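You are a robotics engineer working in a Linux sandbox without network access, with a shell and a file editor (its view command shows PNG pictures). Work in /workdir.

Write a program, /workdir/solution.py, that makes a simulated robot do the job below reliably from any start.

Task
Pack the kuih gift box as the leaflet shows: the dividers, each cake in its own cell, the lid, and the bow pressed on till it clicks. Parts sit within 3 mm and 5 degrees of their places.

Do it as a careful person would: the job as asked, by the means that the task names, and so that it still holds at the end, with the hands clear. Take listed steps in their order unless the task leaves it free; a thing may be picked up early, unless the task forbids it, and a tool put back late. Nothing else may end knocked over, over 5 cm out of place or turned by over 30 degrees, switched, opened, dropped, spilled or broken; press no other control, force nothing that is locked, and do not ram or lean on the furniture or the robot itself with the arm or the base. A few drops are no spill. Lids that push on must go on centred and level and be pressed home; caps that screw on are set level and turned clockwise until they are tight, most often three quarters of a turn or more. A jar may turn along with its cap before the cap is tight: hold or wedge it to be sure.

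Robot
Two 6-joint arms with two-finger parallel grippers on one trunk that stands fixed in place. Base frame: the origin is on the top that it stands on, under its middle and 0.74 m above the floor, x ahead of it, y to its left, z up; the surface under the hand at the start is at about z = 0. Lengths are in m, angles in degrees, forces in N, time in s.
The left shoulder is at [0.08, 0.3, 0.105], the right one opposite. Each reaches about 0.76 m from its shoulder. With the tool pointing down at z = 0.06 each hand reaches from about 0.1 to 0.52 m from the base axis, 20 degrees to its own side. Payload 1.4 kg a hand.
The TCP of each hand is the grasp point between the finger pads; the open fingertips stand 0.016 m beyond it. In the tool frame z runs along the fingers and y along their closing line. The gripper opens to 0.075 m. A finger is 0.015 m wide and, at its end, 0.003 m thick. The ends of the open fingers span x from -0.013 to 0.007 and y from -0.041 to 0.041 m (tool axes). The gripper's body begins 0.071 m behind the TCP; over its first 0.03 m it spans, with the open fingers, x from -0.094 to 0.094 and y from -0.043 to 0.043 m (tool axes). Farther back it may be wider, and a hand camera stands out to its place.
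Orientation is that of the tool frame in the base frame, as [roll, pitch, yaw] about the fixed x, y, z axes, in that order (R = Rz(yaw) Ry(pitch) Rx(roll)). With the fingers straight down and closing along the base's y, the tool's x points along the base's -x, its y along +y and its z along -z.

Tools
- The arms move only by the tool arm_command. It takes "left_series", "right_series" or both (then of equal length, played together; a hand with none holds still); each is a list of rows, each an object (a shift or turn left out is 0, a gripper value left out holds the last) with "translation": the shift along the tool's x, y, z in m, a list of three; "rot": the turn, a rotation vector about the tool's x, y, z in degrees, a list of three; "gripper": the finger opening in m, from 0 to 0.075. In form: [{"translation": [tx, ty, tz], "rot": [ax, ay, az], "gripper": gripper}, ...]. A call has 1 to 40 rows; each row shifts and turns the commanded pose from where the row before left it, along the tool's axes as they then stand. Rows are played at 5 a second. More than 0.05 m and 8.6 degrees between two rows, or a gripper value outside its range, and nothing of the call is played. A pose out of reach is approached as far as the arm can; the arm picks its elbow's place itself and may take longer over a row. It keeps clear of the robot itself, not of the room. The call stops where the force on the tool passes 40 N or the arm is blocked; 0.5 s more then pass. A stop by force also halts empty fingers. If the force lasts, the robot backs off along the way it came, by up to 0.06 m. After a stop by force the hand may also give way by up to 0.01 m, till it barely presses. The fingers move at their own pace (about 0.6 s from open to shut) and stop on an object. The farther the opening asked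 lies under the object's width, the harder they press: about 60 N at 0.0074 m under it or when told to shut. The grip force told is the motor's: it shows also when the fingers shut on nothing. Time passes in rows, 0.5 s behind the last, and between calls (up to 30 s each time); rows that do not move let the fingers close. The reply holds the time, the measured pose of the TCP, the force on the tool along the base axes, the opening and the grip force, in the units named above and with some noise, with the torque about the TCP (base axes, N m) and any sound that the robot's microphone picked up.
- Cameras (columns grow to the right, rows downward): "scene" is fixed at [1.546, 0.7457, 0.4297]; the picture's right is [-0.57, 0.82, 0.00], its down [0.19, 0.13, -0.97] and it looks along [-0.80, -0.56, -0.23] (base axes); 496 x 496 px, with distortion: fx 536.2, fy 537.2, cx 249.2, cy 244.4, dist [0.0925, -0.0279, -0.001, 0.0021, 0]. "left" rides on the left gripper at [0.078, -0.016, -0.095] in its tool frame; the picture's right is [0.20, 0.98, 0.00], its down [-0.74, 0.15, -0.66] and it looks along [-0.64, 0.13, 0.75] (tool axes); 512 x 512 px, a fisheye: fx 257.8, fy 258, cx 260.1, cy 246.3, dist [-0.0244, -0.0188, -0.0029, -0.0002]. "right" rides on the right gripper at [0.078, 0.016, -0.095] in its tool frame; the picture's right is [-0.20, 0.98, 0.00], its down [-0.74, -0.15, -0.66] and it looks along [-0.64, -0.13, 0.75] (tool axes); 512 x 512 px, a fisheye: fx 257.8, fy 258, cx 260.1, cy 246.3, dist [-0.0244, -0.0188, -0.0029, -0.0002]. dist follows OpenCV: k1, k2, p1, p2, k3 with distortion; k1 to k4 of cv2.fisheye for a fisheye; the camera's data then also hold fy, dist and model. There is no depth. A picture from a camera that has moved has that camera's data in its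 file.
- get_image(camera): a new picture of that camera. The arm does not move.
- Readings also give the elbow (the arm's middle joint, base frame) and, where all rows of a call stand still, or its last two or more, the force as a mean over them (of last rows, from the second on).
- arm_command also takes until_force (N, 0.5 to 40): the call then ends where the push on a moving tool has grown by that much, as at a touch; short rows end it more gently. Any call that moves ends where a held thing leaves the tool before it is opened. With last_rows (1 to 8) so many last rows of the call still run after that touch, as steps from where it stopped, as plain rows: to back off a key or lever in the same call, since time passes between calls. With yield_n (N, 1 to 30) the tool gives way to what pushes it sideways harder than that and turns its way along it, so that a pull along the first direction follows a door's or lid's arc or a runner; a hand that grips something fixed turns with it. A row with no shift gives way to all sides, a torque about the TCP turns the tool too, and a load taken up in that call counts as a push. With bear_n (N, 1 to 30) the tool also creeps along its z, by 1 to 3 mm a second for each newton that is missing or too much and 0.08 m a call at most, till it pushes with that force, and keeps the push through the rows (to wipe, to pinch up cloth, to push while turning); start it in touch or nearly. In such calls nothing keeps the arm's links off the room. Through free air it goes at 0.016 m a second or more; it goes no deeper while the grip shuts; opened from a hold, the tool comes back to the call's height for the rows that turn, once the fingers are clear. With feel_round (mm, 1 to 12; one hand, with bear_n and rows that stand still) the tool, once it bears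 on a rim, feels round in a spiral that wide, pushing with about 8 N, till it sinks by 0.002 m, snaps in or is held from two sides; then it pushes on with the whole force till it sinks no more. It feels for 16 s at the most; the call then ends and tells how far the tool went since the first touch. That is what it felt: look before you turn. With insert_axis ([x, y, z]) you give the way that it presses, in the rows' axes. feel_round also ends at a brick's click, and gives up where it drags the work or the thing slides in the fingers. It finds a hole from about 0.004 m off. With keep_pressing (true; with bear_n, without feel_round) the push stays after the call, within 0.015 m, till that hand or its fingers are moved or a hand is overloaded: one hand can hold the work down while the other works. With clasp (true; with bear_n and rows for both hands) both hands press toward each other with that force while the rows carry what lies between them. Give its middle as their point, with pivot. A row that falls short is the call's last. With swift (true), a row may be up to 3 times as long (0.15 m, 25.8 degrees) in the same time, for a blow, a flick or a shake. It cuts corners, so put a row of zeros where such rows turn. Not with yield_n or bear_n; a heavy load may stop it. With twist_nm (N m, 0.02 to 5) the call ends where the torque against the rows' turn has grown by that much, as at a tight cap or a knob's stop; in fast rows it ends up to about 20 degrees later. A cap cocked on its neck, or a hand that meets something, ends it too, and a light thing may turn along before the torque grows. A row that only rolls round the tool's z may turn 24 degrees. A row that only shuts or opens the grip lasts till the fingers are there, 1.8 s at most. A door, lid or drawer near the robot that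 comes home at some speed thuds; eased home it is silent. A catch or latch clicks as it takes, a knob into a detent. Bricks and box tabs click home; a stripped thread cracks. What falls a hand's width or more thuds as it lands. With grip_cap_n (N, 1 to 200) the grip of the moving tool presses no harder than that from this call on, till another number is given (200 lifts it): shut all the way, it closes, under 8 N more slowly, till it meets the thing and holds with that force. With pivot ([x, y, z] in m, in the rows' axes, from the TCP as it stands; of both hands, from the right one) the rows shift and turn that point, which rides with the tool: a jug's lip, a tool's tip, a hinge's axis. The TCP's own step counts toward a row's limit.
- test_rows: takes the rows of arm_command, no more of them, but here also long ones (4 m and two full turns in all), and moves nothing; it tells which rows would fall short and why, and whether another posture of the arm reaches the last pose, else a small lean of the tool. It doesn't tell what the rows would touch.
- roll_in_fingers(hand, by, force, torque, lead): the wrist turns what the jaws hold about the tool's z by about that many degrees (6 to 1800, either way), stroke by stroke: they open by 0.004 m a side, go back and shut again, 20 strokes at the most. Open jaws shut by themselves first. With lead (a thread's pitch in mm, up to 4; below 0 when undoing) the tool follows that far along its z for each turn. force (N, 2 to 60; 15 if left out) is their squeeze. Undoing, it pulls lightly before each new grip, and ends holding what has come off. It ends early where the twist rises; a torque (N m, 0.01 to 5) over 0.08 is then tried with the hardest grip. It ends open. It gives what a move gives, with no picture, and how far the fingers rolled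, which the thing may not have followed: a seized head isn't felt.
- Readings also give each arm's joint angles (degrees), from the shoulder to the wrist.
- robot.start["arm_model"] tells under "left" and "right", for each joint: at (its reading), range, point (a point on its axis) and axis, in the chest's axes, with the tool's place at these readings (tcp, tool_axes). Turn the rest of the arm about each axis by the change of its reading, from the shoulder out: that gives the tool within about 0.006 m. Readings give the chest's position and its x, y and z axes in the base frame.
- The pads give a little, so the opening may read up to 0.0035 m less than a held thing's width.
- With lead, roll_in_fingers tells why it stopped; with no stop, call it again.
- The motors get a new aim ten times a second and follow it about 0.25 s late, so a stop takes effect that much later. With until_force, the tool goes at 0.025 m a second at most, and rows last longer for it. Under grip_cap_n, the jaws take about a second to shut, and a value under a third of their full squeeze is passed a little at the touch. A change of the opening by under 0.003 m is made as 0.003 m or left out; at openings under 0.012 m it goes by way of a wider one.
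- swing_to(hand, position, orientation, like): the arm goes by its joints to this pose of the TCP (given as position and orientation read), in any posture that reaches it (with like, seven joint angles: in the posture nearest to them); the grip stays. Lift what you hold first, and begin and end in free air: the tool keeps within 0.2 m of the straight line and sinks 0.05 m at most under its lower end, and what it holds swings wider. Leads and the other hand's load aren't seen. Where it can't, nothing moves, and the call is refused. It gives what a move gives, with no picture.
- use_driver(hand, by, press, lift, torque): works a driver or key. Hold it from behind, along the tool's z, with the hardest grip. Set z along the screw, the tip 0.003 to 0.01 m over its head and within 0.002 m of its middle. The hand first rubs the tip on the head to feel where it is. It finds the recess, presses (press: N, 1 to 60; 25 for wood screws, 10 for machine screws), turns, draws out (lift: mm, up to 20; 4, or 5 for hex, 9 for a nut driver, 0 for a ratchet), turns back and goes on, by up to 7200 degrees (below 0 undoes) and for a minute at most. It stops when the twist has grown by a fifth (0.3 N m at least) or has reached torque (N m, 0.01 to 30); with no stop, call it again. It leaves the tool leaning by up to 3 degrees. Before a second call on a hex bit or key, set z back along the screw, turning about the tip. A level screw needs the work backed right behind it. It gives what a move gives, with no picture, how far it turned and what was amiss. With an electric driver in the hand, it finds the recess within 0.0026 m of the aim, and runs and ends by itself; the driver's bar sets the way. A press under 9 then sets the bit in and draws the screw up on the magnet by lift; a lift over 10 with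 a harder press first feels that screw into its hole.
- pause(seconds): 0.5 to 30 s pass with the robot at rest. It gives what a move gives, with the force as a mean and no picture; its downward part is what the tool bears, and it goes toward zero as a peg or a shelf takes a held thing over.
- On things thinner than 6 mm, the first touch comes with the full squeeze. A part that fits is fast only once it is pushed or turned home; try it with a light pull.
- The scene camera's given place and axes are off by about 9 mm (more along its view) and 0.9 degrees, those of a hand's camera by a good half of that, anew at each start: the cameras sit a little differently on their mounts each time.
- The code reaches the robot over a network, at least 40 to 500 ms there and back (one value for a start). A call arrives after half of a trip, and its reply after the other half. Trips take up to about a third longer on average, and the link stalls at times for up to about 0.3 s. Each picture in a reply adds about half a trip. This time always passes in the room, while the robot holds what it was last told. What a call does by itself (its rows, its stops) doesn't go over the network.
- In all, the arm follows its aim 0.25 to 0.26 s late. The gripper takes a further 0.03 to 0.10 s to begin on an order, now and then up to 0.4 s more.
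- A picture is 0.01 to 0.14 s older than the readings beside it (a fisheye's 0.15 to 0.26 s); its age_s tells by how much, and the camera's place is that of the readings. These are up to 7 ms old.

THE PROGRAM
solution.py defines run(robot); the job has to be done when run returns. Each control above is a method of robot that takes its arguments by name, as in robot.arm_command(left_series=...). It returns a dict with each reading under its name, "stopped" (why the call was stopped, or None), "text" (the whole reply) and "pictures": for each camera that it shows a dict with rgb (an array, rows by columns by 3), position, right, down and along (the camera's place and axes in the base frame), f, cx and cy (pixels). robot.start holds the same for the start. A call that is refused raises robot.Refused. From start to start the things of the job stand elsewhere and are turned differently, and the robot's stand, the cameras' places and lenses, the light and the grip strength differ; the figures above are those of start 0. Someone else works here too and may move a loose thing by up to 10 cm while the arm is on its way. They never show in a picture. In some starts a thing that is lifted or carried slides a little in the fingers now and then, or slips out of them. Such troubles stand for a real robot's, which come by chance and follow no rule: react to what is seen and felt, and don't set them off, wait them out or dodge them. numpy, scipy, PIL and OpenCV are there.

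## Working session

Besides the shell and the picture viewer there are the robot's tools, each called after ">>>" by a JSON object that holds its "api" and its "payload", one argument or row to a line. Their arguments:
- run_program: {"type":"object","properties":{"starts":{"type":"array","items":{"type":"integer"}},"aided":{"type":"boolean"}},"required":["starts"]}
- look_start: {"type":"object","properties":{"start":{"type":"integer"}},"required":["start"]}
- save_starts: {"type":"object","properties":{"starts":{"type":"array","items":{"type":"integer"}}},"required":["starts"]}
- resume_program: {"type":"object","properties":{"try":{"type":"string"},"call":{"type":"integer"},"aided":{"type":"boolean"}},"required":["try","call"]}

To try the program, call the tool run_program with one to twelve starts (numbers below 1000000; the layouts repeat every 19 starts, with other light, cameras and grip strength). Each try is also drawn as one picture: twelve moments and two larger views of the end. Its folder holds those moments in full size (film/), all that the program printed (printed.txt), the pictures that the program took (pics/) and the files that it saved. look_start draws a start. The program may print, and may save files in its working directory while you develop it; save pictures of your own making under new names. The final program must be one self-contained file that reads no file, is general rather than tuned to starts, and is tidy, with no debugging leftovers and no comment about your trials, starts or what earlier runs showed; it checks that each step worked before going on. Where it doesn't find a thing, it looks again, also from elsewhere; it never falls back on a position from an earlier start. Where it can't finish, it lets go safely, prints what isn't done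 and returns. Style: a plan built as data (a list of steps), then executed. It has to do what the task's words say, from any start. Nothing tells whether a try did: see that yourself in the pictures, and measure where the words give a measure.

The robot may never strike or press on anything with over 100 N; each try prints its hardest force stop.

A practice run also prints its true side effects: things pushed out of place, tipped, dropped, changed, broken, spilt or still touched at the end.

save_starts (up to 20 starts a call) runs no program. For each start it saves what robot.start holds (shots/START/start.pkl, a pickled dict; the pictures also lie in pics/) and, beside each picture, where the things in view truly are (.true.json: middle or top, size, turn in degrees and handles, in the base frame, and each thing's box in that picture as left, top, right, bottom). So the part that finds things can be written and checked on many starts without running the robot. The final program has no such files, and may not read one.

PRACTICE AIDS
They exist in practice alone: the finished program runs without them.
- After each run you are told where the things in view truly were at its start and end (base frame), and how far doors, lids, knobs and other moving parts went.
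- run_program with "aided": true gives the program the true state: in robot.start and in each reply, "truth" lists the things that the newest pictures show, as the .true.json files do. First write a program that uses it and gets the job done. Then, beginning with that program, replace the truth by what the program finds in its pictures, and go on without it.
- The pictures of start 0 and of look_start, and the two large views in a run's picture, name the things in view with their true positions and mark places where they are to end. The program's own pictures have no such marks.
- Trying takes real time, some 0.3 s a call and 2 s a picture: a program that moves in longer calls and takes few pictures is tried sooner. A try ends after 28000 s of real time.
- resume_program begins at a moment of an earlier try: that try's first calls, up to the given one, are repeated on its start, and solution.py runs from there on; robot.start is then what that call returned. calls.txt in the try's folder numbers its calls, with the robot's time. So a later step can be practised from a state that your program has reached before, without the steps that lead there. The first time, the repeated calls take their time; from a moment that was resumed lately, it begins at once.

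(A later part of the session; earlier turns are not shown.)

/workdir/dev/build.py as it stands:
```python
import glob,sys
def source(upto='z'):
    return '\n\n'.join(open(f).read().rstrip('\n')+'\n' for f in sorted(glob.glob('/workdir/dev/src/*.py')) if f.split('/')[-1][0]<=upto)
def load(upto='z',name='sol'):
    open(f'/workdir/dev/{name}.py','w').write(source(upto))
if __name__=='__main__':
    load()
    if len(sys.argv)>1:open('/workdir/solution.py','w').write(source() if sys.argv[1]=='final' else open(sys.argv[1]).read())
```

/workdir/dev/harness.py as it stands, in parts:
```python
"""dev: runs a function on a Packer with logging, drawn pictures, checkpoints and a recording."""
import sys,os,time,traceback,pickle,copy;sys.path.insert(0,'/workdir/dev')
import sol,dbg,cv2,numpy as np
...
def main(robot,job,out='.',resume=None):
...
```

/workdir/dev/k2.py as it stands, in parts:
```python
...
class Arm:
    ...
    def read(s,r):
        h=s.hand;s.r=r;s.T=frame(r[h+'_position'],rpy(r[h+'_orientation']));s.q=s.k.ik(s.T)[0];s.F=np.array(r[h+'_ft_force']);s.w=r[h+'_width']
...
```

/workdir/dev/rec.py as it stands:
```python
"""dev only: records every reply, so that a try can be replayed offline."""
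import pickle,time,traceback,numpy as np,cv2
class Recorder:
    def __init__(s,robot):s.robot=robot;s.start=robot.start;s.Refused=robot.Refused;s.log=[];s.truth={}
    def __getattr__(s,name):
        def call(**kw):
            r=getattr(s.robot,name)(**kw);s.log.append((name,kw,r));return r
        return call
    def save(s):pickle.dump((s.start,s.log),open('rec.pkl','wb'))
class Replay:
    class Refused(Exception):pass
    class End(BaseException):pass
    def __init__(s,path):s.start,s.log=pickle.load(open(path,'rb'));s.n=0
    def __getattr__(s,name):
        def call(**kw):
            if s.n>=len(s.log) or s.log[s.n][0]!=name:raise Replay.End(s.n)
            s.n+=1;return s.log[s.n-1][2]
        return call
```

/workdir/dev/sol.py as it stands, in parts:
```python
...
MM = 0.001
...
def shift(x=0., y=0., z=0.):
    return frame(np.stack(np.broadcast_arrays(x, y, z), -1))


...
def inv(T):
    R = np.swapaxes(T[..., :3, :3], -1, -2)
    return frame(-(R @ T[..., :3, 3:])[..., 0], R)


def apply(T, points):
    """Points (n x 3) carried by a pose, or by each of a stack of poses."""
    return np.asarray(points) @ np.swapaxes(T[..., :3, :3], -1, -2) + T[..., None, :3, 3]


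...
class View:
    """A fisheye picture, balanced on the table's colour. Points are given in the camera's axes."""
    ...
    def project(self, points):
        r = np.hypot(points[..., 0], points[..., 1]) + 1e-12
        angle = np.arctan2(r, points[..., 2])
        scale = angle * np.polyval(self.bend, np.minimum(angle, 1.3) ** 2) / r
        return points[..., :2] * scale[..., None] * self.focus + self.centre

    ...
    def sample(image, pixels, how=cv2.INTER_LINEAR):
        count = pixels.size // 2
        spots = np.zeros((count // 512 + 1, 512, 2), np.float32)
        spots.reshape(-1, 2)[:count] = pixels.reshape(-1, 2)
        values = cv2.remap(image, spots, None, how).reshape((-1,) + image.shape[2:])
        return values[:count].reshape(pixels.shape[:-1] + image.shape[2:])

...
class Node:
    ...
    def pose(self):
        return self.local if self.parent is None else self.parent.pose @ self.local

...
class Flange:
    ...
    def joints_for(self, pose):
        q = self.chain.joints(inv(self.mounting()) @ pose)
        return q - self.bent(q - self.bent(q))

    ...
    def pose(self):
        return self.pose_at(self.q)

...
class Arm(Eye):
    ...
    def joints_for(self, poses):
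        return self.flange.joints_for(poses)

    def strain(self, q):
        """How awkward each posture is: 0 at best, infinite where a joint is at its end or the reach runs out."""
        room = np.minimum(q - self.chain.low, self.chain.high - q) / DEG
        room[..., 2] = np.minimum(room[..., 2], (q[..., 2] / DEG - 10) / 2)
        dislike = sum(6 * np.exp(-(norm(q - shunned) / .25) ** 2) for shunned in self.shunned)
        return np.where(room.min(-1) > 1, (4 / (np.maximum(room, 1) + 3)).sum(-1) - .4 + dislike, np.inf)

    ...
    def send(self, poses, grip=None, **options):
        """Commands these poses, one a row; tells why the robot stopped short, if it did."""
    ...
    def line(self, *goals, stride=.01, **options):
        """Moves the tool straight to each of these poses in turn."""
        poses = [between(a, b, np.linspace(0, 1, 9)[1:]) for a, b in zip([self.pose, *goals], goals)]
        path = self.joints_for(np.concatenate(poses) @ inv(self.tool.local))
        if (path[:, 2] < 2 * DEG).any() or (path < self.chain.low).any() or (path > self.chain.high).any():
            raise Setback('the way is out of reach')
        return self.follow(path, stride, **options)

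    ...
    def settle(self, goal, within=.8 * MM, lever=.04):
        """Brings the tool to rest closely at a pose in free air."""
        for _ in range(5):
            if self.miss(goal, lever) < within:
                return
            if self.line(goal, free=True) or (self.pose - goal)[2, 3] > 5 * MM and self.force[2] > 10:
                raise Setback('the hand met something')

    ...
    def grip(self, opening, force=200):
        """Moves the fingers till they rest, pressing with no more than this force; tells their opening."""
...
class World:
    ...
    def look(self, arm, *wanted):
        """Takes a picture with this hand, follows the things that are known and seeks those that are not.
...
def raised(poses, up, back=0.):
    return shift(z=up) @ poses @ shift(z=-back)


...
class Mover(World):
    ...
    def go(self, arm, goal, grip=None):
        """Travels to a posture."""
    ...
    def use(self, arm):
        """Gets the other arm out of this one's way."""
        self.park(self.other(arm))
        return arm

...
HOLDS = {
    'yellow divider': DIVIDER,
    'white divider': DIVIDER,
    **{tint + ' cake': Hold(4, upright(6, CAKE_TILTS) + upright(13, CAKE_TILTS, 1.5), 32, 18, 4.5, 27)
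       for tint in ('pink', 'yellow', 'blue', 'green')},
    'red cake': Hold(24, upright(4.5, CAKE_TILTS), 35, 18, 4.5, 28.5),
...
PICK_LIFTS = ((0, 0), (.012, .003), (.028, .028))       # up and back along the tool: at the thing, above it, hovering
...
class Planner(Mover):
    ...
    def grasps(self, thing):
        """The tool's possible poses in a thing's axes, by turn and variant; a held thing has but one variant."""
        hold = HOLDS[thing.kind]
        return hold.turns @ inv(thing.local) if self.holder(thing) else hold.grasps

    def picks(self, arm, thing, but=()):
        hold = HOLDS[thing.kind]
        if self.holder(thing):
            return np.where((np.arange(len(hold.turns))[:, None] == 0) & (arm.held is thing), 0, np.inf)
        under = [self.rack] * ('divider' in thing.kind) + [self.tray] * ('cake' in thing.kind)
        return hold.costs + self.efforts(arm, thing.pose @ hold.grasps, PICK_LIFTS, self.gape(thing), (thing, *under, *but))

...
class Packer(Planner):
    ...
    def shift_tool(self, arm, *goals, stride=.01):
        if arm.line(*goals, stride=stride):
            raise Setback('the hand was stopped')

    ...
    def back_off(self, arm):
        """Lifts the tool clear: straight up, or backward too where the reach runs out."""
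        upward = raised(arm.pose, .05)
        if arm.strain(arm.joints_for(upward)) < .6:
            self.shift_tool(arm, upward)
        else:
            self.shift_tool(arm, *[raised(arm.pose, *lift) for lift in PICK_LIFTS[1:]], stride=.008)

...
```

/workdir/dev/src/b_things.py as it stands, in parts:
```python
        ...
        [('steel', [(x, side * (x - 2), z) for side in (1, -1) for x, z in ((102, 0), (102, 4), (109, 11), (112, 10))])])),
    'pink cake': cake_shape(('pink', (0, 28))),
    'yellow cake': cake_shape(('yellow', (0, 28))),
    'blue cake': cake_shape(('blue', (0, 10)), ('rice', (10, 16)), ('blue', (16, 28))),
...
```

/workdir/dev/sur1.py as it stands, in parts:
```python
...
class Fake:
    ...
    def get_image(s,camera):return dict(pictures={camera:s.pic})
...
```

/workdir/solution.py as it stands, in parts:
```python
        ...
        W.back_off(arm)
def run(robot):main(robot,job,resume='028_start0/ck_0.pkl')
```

```bash
cd /workdir/dev; cat > /tmp/x.py <<'E'
import sys;sys.path.insert(0,'/workdir/dev')
from harness import *
def job(W):
    R=W.robot.robot
    cakes=[t for t in W.things if t.kind in('pink cake','yellow cake')]
    cakes=sorted(cakes,key=lambda t:-t.pose[0,3]);K=[]
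    for thing,protos in zip(cakes,(((27,4.5),(27,4.5)),((0,4),(28,3)),((27.5,200),))):
        hold=HOLDS[thing.kind];c=[(W.picks(a,thing),a) for a in W.arms];p,arm=min(c,key=lambda x:x[0].min());grasp=hold.grasps[np.unravel_index(p.argmin(),p.shape)]
        W.go(W.use(arm), arm.joints_for(raised(thing.pose @ grasp, *PICK_LIFTS[-1])), grip=hold.width + hold.spare)
        W.look(arm, thing)
        W.go(W.use(arm), arm.joints_for(raised(thing.pose @ grasp, *PICK_LIFTS[-1])), grip=hold.width + hold.spare)
        W.shift_tool(arm, raised(thing.pose @ grasp, *PICK_LIFTS[1]))
        W.look(arm, thing)
        arm.settle(thing.pose @ grasp, MM * (1 + arm.strain(arm.q)))
        s=arm.side;px=arm.view.project(apply(inv(arm.camera.local),[(.016,y,.008) for y in np.linspace(-.035,.035,280)]))
        for rep,(shut,cap) in enumerate(protos):
            t0=arm.reply['time']
            arm.send((arm.aim@shift(.002*(-1)**rep))[None],grip=shut*MM,grip_cap_n=cap);t1=arm.reply['time'];print(shut,cap,'%.1f'%(t1-t0),arm.opening,arm.squeeze,arm.reply['stopped'] is None,end=' ')
            rows=[View.sample(R.get_image(camera=s)['pictures'][s]['rgb'],px) for i in range(36 if cap<100 else 16)]
            arm.send(arm.aim[None]);print('%.1f'%(arm.reply['time']-t1),arm.opening,arm.squeeze)
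            K.append(np.pad(np.repeat(rows,16,0),((0,16*(36-len(rows))),(0,8),(0,0))))
            cv2.imwrite('kymo.png',np.hstack(K)[...,::-1])
            arm.grip(hold.width+hold.spare)
        W.back_off(arm)
def run(robot):main(robot,job,resume='028_start0/ck_0.pkl')
E
python3 build.py /tmp/x.py
```

```text
(no output)
```

>>> {"api": "resume_program", "payload": {
  "try": "028_start0",
  "call": 22
}}

```text
start 0: the program ran to its end; ended at 118 s after 199 calls; force stops 0; side effects: none; picture: runs/033_start0/film.png
truly, at the start (base frame, m): gift box middle [0.498, -0.01, 0.019], turned 57.0 degrees; yellow divider middle [0.761, 0.117, 0.017], turned 171.0 degrees; yellow divider middle [0.756, 0.085, 0.017], turned 171.0 degrees; white divider middle [0.751, 0.054, 0.017], turned 171.0 degrees; white divider middle [0.747, 0.022, 0.017], turned 171.0 degrees; yellow tapioca cake middle [0.202, 0.043, 0.018], turned 179.0 degrees; pink layer cake middle [0.263, 0.113, 0.018], turned -174.0 degrees; blue rice cake middle [0.136, 0.038, 0.018], turned -178.0 degrees; green rice cake middle [0.268, 0.048, 0.018], turned -171.0 degrees; red bean cake middle [0.131, 0.104, 0.017], turned -175.0 degrees; green rice cake middle [0.272, -0.018, 0.018], turned -179.0 degrees; blue rice cake middle [0.141, -0.028, 0.018], turned -172.0 degrees; pink layer cake middle [0.197, 0.109, 0.018], turned -176.0 degrees; yellow tapioca cake middle [0.207, -0.023, 0.018], turned -180.0 degrees; clear lid middle [0.78, -0.131, 0.016], turned -177.0 degrees; ribbon bow middle [0.137, -0.168, 0.018], turned -165.0 degrees
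truly, at the end (base frame, m): gift box middle [0.498, -0.01, 0.019], turned 57.0 degrees; yellow divider middle [0.761, 0.117, 0.017], turned 171.0 degrees; yellow divider middle [0.756, 0.085, 0.017], turned 171.0 degrees; white divider middle [0.751, 0.054, 0.017], turned 171.0 degrees; white divider middle [0.747, 0.022, 0.017], turned 171.0 degrees; yellow tapioca cake middle [0.201, 0.043, 0.018], turned 179.0 degrees; pink layer cake middle [0.26, 0.112, 0.018], turned -175.0 degrees; blue rice cake middle [0.133, 0.039, 0.018], turned -180.0 degrees; green rice cake middle [0.265, 0.046, 0.018], turned -173.0 degrees; red bean cake middle [0.13, 0.105, 0.017], turned -176.0 degrees; green rice cake middle [0.273, -0.018, 0.018], turned -179.0 degrees; blue rice cake middle [0.141, -0.028, 0.018], turned -172.0 degrees; pink layer cake middle [0.196, 0.109, 0.018], turned -177.0 degrees; yellow tapioca cake middle [0.207, -0.023, 0.018], turned 180.0 degrees; clear lid middle [0.78, -0.131, 0.016], turned -177.0 degrees; ribbon bow middle [0.137, -0.168, 0.018], turned -165.0 degrees
27 4.5 0.9 0.0397 0.1 True 4.4 0.0253 6.7
27 4.5 0.8 0.0403 0.0 True 4.4 0.0269 3.9
0 4 1.3 0.0339 0.0 True 4.5 0.0256 5.9
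28 3 1.3 0.0346 0.1 True 4.3 0.0285 2.8
27.5 200 1.1 0.0262 4.3 False 2.4 0.0262 4.8
real 148s cpu 5s looks 15 calls 61
```

View /workdir/runs/033_start0/kymo.png

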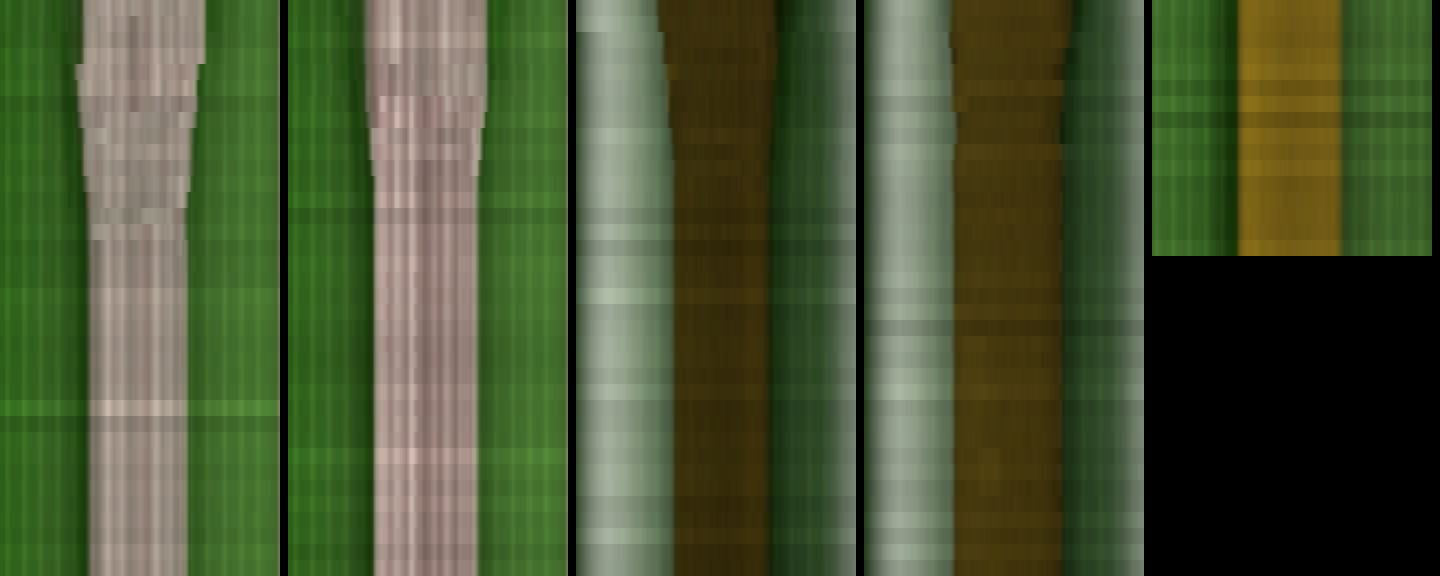

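```bash
cd /workdir/dev; cat > xg.py <<'E'
import sys;sys.path.insert(0,'/workdir/dev')
from harness import *
def job(W):
    cakes=[t for t in W.things if t.family=='cake']
    for i,thing in enumerate(cakes):
      try:
        hold=HOLDS[thing.kind];c=[(W.picks(a,thing),a) for a in W.arms];p,arm=min(c,key=lambda x:x[0].min());grasp=hold.grasps[np.unravel_index(p.argmin(),p.shape)]
        W.go(W.use(arm), arm.joints_for(raised(thing.pose @ grasp, *PICK_LIFTS[-1])), grip=hold.width + hold.spare)
        W.look(arm, thing)
        W.go(W.use(arm), arm.joints_for(raised(thing.pose @ grasp, *PICK_LIFTS[-1])), grip=hold.width + hold.spare)
        W.shift_tool(arm, raised(thing.pose @ grasp, *PICK_LIFTS[1]))
        W.look(arm, thing)
        arm.settle(thing.pose @ grasp, MM * (1 + arm.strain(arm.q)))
        out=[];p=arm.pose
        def note(r):out.append('%.1f/%.1f%s'%(arm.opening*1e3,arm.squeeze,'!' if r else ''))
        for rep in range(7):
            if i%2:arm.send(arm.aim[None],grip=hold.width+4*MM,grip_cap_n=200)
            note(arm.send(arm.aim[None].repeat(3,0),grip=hold.width-(3+.8*('red' in thing.kind))*MM,grip_cap_n=200))
            note(arm.line(raised(p,.02),p))
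            out.append('|')
            arm.grip(hold.width+hold.spare)
        print(i%2,thing.kind[:3],*out)
        W.back_off(arm)
      except Setback as e:print(thing.kind,e)
def run(robot):main(robot,job,resume='028_start0/ck_0.pkl')
E
python3 build.py xg.py
```

```text
(no output)
```

>>> {"api": "resume_program", "payload": {
  "try": "028_start0",
  "call": 22
}}

```text
start 0: the program ran to its end; ended at 490 s after 290 calls; force stops 0; side effects: kuih piece1 broken; kuih piece3 broken; kuih piece6 broken; picture: runs/034_start0/film.png
truly, at the start (base frame, m): gift box middle [0.498, -0.01, 0.019], turned 57.0 degrees; yellow divider middle [0.761, 0.117, 0.017], turned 171.0 degrees; yellow divider middle [0.756, 0.085, 0.017], turned 171.0 degrees; white divider middle [0.751, 0.054, 0.017], turned 171.0 degrees; white divider middle [0.747, 0.022, 0.017], turned 171.0 degrees; yellow tapioca cake middle [0.202, 0.043, 0.018], turned 179.0 degrees; pink layer cake middle [0.263, 0.113, 0.018], turned -174.0 degrees; blue rice cake middle [0.136, 0.038, 0.018], turned -178.0 degrees; green rice cake middle [0.268, 0.048, 0.018], turned -171.0 degrees; red bean cake middle [0.131, 0.104, 0.017], turned -175.0 degrees; green rice cake middle [0.272, -0.018, 0.018], turned -179.0 degrees; blue rice cake middle [0.141, -0.028, 0.018], turned -172.0 degrees; pink layer cake middle [0.197, 0.109, 0.018], turned -176.0 degrees; yellow tapioca cake middle [0.207, -0.023, 0.018], turned -180.0 degrees; clear lid middle [0.78, -0.131, 0.016], turned -177.0 degrees; ribbon bow middle [0.137, -0.168, 0.018], turned -165.0 degrees
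truly, at the end (base frame, m): gift box middle [0.498, -0.01, 0.019], turned 57.0 degrees; yellow divider middle [0.761, 0.117, 0.017], turned 171.0 degrees; yellow divider middle [0.756, 0.085, 0.017], turned 171.0 degrees; white divider middle [0.751, 0.054, 0.017], turned 171.0 degrees; white divider middle [0.747, 0.022, 0.017], turned 171.0 degrees; yellow tapioca cake middle [0.201, 0.042, 0.018], turned 179.0 degrees; pink layer cake middle [0.264, 0.113, 0.018], turned -174.0 degrees; blue rice cake middle [0.136, 0.04, 0.018], turned -178.0 degrees; green rice cake middle [0.267, 0.048, 0.018], turned -171.0 degrees; red bean cake middle [0.132, 0.104, 0.017], turned -175.0 degrees; green rice cake middle [0.272, -0.018, 0.018], turned -180.0 degrees; blue rice cake middle [0.142, -0.027, 0.018], turned -172.0 degrees; pink layer cake middle [0.198, 0.108, 0.018], turned -176.0 degrees; yellow tapioca cake middle [0.205, -0.023, 0.018], turned -180.0 degrees; clear lid middle [0.78, -0.131, 0.016], turned -177.0 degrees; ribbon bow middle [0.137, -0.168, 0.018], turned -165.0 degrees
0 red 31.0/1.1! 31.0/1.5 | 31.4/1.3! 31.4/1.0 | 31.4/1.0! 31.4/0.8 | 31.4/1.2 31.4/1.0 | 29.4/2.4! 29.4/2.0 | 29.4/1.9! 29.4/2.7 | 30.1/1.6! 30.4/2.0 |
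1 pin 28.5/0.1 28.5/0.1 | 28.5/0.1 28.5/0.1 | 28.5/0.1 28.5/0.2 | 28.5/0.0 28.5/0.1 | 28.5/0.0 28.5/0.0 | 28.5/0.1 28.5/0.2 | 28.5/0.1 28.5/0.0 |
0 yel 29.4/1.0 29.1/1.4 | 27.5/2.8! 27.5/2.6 | 28.8/1.8! 28.8/1.4 | 29.1/1.3! 29.1/1.6 | 29.4/2.3 29.4/1.1 | 27.8/2.3 27.8/2.6 | 29.1/1.2! 29.1/1.8 |
1 blu 28.8/1.7 28.8/1.7 | 29.1/1.4 29.1/2.1 | 29.4/0.0 29.4/0.0 | 29.4/0.0 29.4/0.0 | 29.4/0.1 29.4/0.0 | 29.4/0.1 29.4/0.0 | 29.4/0.0 29.4/0.1 |
0 gre 30.4/1.6 28.8/2.3! | 29.1/1.6 29.1/1.9 | 29.1/1.7 29.1/1.9 | 27.2/3.2 27.2/3.6 | 27.5/3.6 27.5/2.9 | 28.2/2.4 28.2/2.4 | 29.4/1.4 29.4/1.6 |
1 pin 27.5/3.1 27.5/2.6 | 28.8/2.1 28.8/2.0 | 29.4/2.2 29.1/1.6! | 29.4/1.5 29.1/1.8 | 29.4/1.3 29.4/3.1 | 27.5/3.5 27.5/3.5 | 27.2/3.7 27.2/3.2 |
0 yel 27.5/3.8 27.5/3.1 | 27.5/3.2! 27.5/3.1 | 27.8/3.0 27.8/3.1 | 29.1/1.5! 29.4/3.5 | 28.2/1.9! 28.2/2.5 | 29.4/1.3 29.4/1.6 | 27.2/3.2! 27.5/3.5 |
1 blu 27.5/2.5! 27.8/2.9 | 29.1/2.2! 28.8/1.5 | 29.1/1.8 29.4/2.0 | 27.2/3.4! 27.2/3.3 | 27.2/3.0 27.2/3.4 | 27.8/3.1 27.8/2.8 | 29.1/1.8! 29.1/2.2 |
0 gre 29.1/1.5 29.1/1.5 | 28.5/0.0 28.5/0.0 | 28.5/0.0 28.5/0.0 | 28.5/0.1 28.5/0.0 | 28.5/0.0 28.5/0.1 | 28.5/0.1 28.5/0.1 | 28.5/0.0 28.5/0.0 |
real 371s cpu 12s looks 27 calls 312
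```

```bash
cd /workdir/dev; python3 - <<'E'
s=open('xg.py').read()
a=s.index("        for rep in range(7):");b=s.index("            out.append('|')")
s=s[:a]+'''        for rep in range(8):
            arm.send(arm.aim[None],grip=hold.width+6*MM,grip_cap_n=200)
            note(arm.send(arm.aim[None].repeat(4,0),grip=hold.width-(1.2+.8*('red' in thing.kind))*MM,grip_cap_n=1.5))
            note(arm.send(arm.aim[None].repeat(3,0),grip=hold.width-(4.3+.8*('red' in thing.kind))*MM,grip_cap_n=200 if i%2 else 3))
'''+s[b:]
s=s.replace("            arm.grip(hold.width+hold.spare)\n        print","        arm.grip(hold.width+hold.spare)\n        print")
s=s.replace("def job(W):\n","""def job(W):
    a=W.arms[0]
    for cap in (3,200):
        o=[]
        for i in range(25 if cap<9 else 6):
            a.send(a.aim[None],grip=.037,grip_cap_n=200);a.send(a.aim[None].repeat(3,0),grip=.028,grip_cap_n=cap);o.append(a.opening*1e3)
        print(cap,np.sort(o))
""")
open('xg.py','w').write(s)
E
python3 build.py xg.py
```

```text
(no output)
```

>>> {"api": "resume_program", "payload": {
  "try": "028_start0",
  "call": 22
}}

```text
start 0: the program ran to its end; ended at 529 s after 358 calls; force stops 0; side effects: kuih piece2 broken; kuih piece3 broken; kuih piece4 broken; kuih piece5 broken; kuih piece6 broken; picture: runs/035_start0/film.png
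truly, at the start (base frame, m): gift box middle [0.498, -0.01, 0.019], turned 57.0 degrees; yellow divider middle [0.761, 0.117, 0.017], turned 171.0 degrees; yellow divider middle [0.756, 0.085, 0.017], turned 171.0 degrees; white divider middle [0.751, 0.054, 0.017], turned 171.0 degrees; white divider middle [0.747, 0.022, 0.017], turned 171.0 degrees; yellow tapioca cake middle [0.202, 0.043, 0.018], turned 179.0 degrees; pink layer cake middle [0.263, 0.113, 0.018], turned -174.0 degrees; blue rice cake middle [0.136, 0.038, 0.018], turned -178.0 degrees; green rice cake middle [0.268, 0.048, 0.018], turned -171.0 degrees; red bean cake middle [0.131, 0.104, 0.017], turned -175.0 degrees; green rice cake middle [0.272, -0.018, 0.018], turned -179.0 degrees; blue rice cake middle [0.141, -0.028, 0.018], turned -172.0 degrees; pink layer cake middle [0.197, 0.109, 0.018], turned -176.0 degrees; yellow tapioca cake middle [0.207, -0.023, 0.018], turned -180.0 degrees; clear lid middle [0.78, -0.131, 0.016], turned -177.0 degrees; ribbon bow middle [0.137, -0.168, 0.018], turned -165.0 degrees
truly, at the end (base frame, m): gift box middle [0.498, -0.01, 0.019], turned 57.0 degrees; yellow divider middle [0.761, 0.117, 0.017], turned 171.0 degrees; yellow divider middle [0.756, 0.085, 0.017], turned 171.0 degrees; white divider middle [0.751, 0.054, 0.017], turned 171.0 degrees; white divider middle [0.747, 0.022, 0.017], turned 171.0 degrees; yellow tapioca cake middle [0.201, 0.043, 0.018], turned 179.0 degrees; pink layer cake middle [0.263, 0.113, 0.018], turned -174.0 degrees; blue rice cake middle [0.136, 0.039, 0.018], turned -177.0 degrees; green rice cake middle [0.268, 0.048, 0.018], turned -171.0 degrees; red bean cake middle [0.131, 0.104, 0.017], turned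 -174.0 degrees; green rice cake middle [0.272, -0.018, 0.018], turned -179.0 degrees; blue rice cake middle [0.14, -0.028, 0.018], turned -172.0 degrees; pink layer cake middle [0.198, 0.108, 0.018], turned -176.0 degrees; yellow tapioca cake middle [0.206, -0.023, 0.018], turned 180.0 degrees; clear lid middle [0.78, -0.131, 0.016], turned -177.0 degrees; ribbon bow middle [0.137, -0.168, 0.018], turned -165.0 degrees
3 [26.6 26.6 26.9 26.9 26.9 26.9 26.9 26.9 26.9 26.9 26.9 26.9 26.9 26.9 26.9 26.9 26.9 26.9 26.9 26.9 27.8 27.8 27.8 27.8 27.8]
200 [27.8 27.8 27.8 27.8 27.8 27.8]
0 red 33.6/0.1 28.5/3.2 | 32.6/0.7 30.4/1.9 | 32.3/1.2 30.4/0.0! | 31.4/0.1 30.7/0.2 | 31.7/0.1 30.7/0.1 | 30.7/0.0 30.7/0.0 | 31.7/0.0 30.7/0.1 | 31.7/0.0 28.2/1.3 |
1 pin 31.7/2.9 27.2/3.9! | 31.4/1.7 27.2/3.7! | 31.4/2.0 27.2/4.0! | 31.7/2.8 27.2/3.4! | 31.4/2.7 27.2/3.4! | 31.7/2.5 27.2/3.7! | 29.4/2.9 27.5/3.1! | 29.1/2.6 28.2/2.4 |
0 yel 31.4/1.3 31.4/2.4 | 32.0/2.4 32.0/2.9 | 31.4/2.5 31.4/3.3 | 32.0/2.6 32.0/2.8 | 31.4/2.9 31.4/2.4 | 31.7/3.2 31.7/2.6 | 31.4/3.4 31.4/3.1 | 31.7/2.4 31.7/3.2 |
1 blu 31.0/1.0 27.8/2.4! | 30.7/0.8 27.5/2.8 | 28.8/1.8! 27.5/3.7 | 28.8/1.6! 27.2/3.2 | 29.4/2.0 27.2/2.9 | 31.4/1.1 26.9/3.2! | 31.0/0.7 27.5/3.2! | 29.1/2.1 27.8/0.1 |
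0 gre 30.7/0.7 27.5/3.1 | 29.1/1.1 28.5/2.3 | 29.1/1.4 28.2/3.6! | 31.4/1.1 27.5/0.0! | 31.4/0.0 28.5/0.1 | 31.4/0.0 27.5/0.2 | 31.4/0.1 27.5/0.1 | 31.4/0.0 27.5/0.1 |
1 pin 31.0/1.2 27.5/2.6! | 29.8/1.0 27.2/2.9 | 29.1/2.0 27.5/3.2 | 29.1/1.6 26.6/4.3 | 31.0/1.4 27.5/3.2 | 30.7/1.0! 27.2/3.5 | 28.8/1.8! 28.2/2.0 | 31.4/0.6 26.9/3.8! |
0 yel 31.4/2.8 31.4/2.9 | 31.4/0.7 27.8/2.4! | 31.0/1.4 27.5/3.0! | 30.7/0.0! 27.5/3.2! | 29.8/1.7 26.2/4.7! | 30.7/0.0! 27.2/3.8! | 31.4/2.0 27.5/2.8! | 30.7/0.7 27.2/3.3! |
1 blu 29.1/1.9 26.6/4.6 | 31.0/0.8 27.5/3.4! | 28.8/1.6 27.5/0.0 | 28.8/0.0 28.8/0.1 | 31.7/0.0 27.5/0.1 | 30.7/0.1 27.5/0.0 | 30.7/0.1 27.5/0.1 | 28.5/0.1 27.2/0.1 |
0 gre 29.8/3.0 26.2/4.9! | 31.4/0.8 30.1/4.3! | 30.7/1.3 27.2/0.1! | 31.4/0.0 27.2/0.1 | 31.4/0.0 27.2/0.1 | 31.4/0.1 27.2/0.0 | 31.4/0.0 28.2/0.1 | 31.4/0.1 27.2/0.0 |
real 427s cpu 12s looks 27 calls 380
```

```bash
cd /workdir/dev; python3 - <<'E'
s=open('xg.py').read()
a=s.index("    a=W.arms[0]");b=s.index("    cakes=[")
s=s[:a]+s[b:]
a=s.index("        for rep in range(8):");b=s.index("            out.append('|')")
s=s[:a]+'''        for rep in range(9):
            arm.send(arm.aim[None],grip=hold.width+(6+rep/3)*MM,grip_cap_n=200)
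            note(arm.send(arm.aim[None].repeat(5,0),grip=hold.width-(2.8+1.4*('red' in thing.kind))*MM,grip_cap_n=7.8))
            if rep%3==0:note(arm.line(raised(p,.02),p))
'''+s[b:]
open('xg.py','w').write(s)
E
python3 build.py xg.py
```

```text
(no output)
```

>>> {"api": "resume_program", "payload": {
  "try": "028_start0",
  "call": 22
}}

```text
start 0: the program ran to its end; ended at 483 s after 272 calls; force stops 0; side effects: kuih piece6 broken; kuih piece8 broken; picture: runs/036_start0/film.png
truly, at the start (base frame, m): gift box middle [0.498, -0.01, 0.019], turned 57.0 degrees; yellow divider middle [0.761, 0.117, 0.017], turned 171.0 degrees; yellow divider middle [0.756, 0.085, 0.017], turned 171.0 degrees; white divider middle [0.751, 0.054, 0.017], turned 171.0 degrees; white divider middle [0.747, 0.022, 0.017], turned 171.0 degrees; yellow tapioca cake middle [0.202, 0.043, 0.018], turned 179.0 degrees; pink layer cake middle [0.263, 0.113, 0.018], turned -174.0 degrees; blue rice cake middle [0.136, 0.038, 0.018], turned -178.0 degrees; green rice cake middle [0.268, 0.048, 0.018], turned -171.0 degrees; red bean cake middle [0.131, 0.104, 0.017], turned -175.0 degrees; green rice cake middle [0.272, -0.018, 0.018], turned -179.0 degrees; blue rice cake middle [0.141, -0.028, 0.018], turned -172.0 degrees; pink layer cake middle [0.197, 0.109, 0.018], turned -176.0 degrees; yellow tapioca cake middle [0.207, -0.023, 0.018], turned -180.0 degrees; clear lid middle [0.78, -0.131, 0.016], turned -177.0 degrees; ribbon bow middle [0.137, -0.168, 0.018], turned -165.0 degrees
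truly, at the end (base frame, m): gift box middle [0.498, -0.01, 0.019], turned 57.0 degrees; yellow divider middle [0.761, 0.117, 0.017], turned 171.0 degrees; yellow divider middle [0.756, 0.085, 0.017], turned 171.0 degrees; white divider middle [0.751, 0.054, 0.017], turned 171.0 degrees; white divider middle [0.747, 0.022, 0.017], turned 171.0 degrees; yellow tapioca cake middle [0.202, 0.043, 0.018], turned 179.0 degrees; pink layer cake middle [0.263, 0.112, 0.018], turned -174.0 degrees; blue rice cake middle [0.137, 0.039, 0.018], turned -178.0 degrees; green rice cake middle [0.267, 0.046, 0.018], turned -171.0 degrees; red bean cake middle [0.131, 0.104, 0.017], turned -176.0 degrees; green rice cake middle [0.271, -0.018, 0.018], turned -179.0 degrees; blue rice cake middle [0.141, -0.027, 0.018], turned -172.0 degrees; pink layer cake middle [0.196, 0.109, 0.018], turned -176.0 degrees; yellow tapioca cake middle [0.206, -0.023, 0.018], turned 180.0 degrees; clear lid middle [0.78, -0.131, 0.016], turned -177.0 degrees; ribbon bow middle [0.137, -0.168, 0.018], turned -165.0 degrees
0 red 29.4/2.4! 29.4/1.5 | 29.4/2.6 | 29.4/2.3! | 30.4/1.8 30.4/1.6 | 30.4/1.9 | 30.4/1.6 | 30.7/1.7! 30.7/1.7 | 31.0/1.1 | 29.8/1.7! |
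1 pin 28.5/2.4 28.8/3.5 | 28.8/1.7 | 27.5/3.0 | 27.5/3.3 27.5/3.2 | 29.4/1.0 | 27.5/2.5 | 28.5/1.8 28.5/2.2 | 28.5/1.9 | 28.5/1.8 |
0 yel 29.4/2.7 29.4/2.1! | 29.4/0.0 | 28.5/0.1 | 28.5/0.1 28.5/0.2 | 29.4/0.1 | 29.4/0.1 | 29.4/0.0 29.4/0.1 | 30.7/0.1 | 30.7/0.1 |
1 blu 29.1/2.4 29.1/1.9 | 29.4/2.7 | 29.1/1.8 | 29.4/2.4 29.4/1.3 | 29.4/0.0 | 29.4/0.0 | 30.4/0.0 30.4/0.0 | 28.5/0.0 | 30.7/0.0 |
0 gre 28.5/2.7 28.5/2.0 | 29.1/1.2! | 29.4/2.2! | 28.5/1.8 28.5/2.8 | 28.5/2.2 | 27.5/4.3 | 29.1/1.8 29.1/1.1 | 27.8/3.1 | 28.5/1.6 |
1 pin 28.5/2.0 28.5/1.7 | 29.1/1.7! | 29.4/1.1 | 29.4/1.4 29.8/3.5 | 28.5/2.1 | 29.4/0.1 | 27.5/2.6 27.5/3.2 | 28.5/1.9 | 29.4/2.1 |
0 yel 28.8/2.0 28.8/2.3 | 28.5/1.9 | 27.5/3.2 | 28.5/1.8 28.5/2.3 | 28.5/2.3 | 29.8/0.9 | 28.2/2.7 28.2/2.9 | 28.5/1.8 | 28.5/2.8 |
1 blu 29.1/1.8 29.1/1.8 | 28.8/1.6 | 29.1/1.7 | 29.4/1.2 29.4/1.8 | 29.8/3.8 | 28.2/2.4 | 27.8/2.6 27.8/2.6 | 28.5/1.9 | 28.5/1.7 |
0 gre 29.1/1.6! 29.1/1.6 | 28.8/1.8 | 29.4/2.9 | 29.4/0.0 29.8/3.2 | 29.8/1.9 | 27.8/3.4 | 27.5/3.3 27.5/3.4 | 29.1/2.3 | 28.5/1.2 |
real 351s cpu 12s looks 27 calls 294
```

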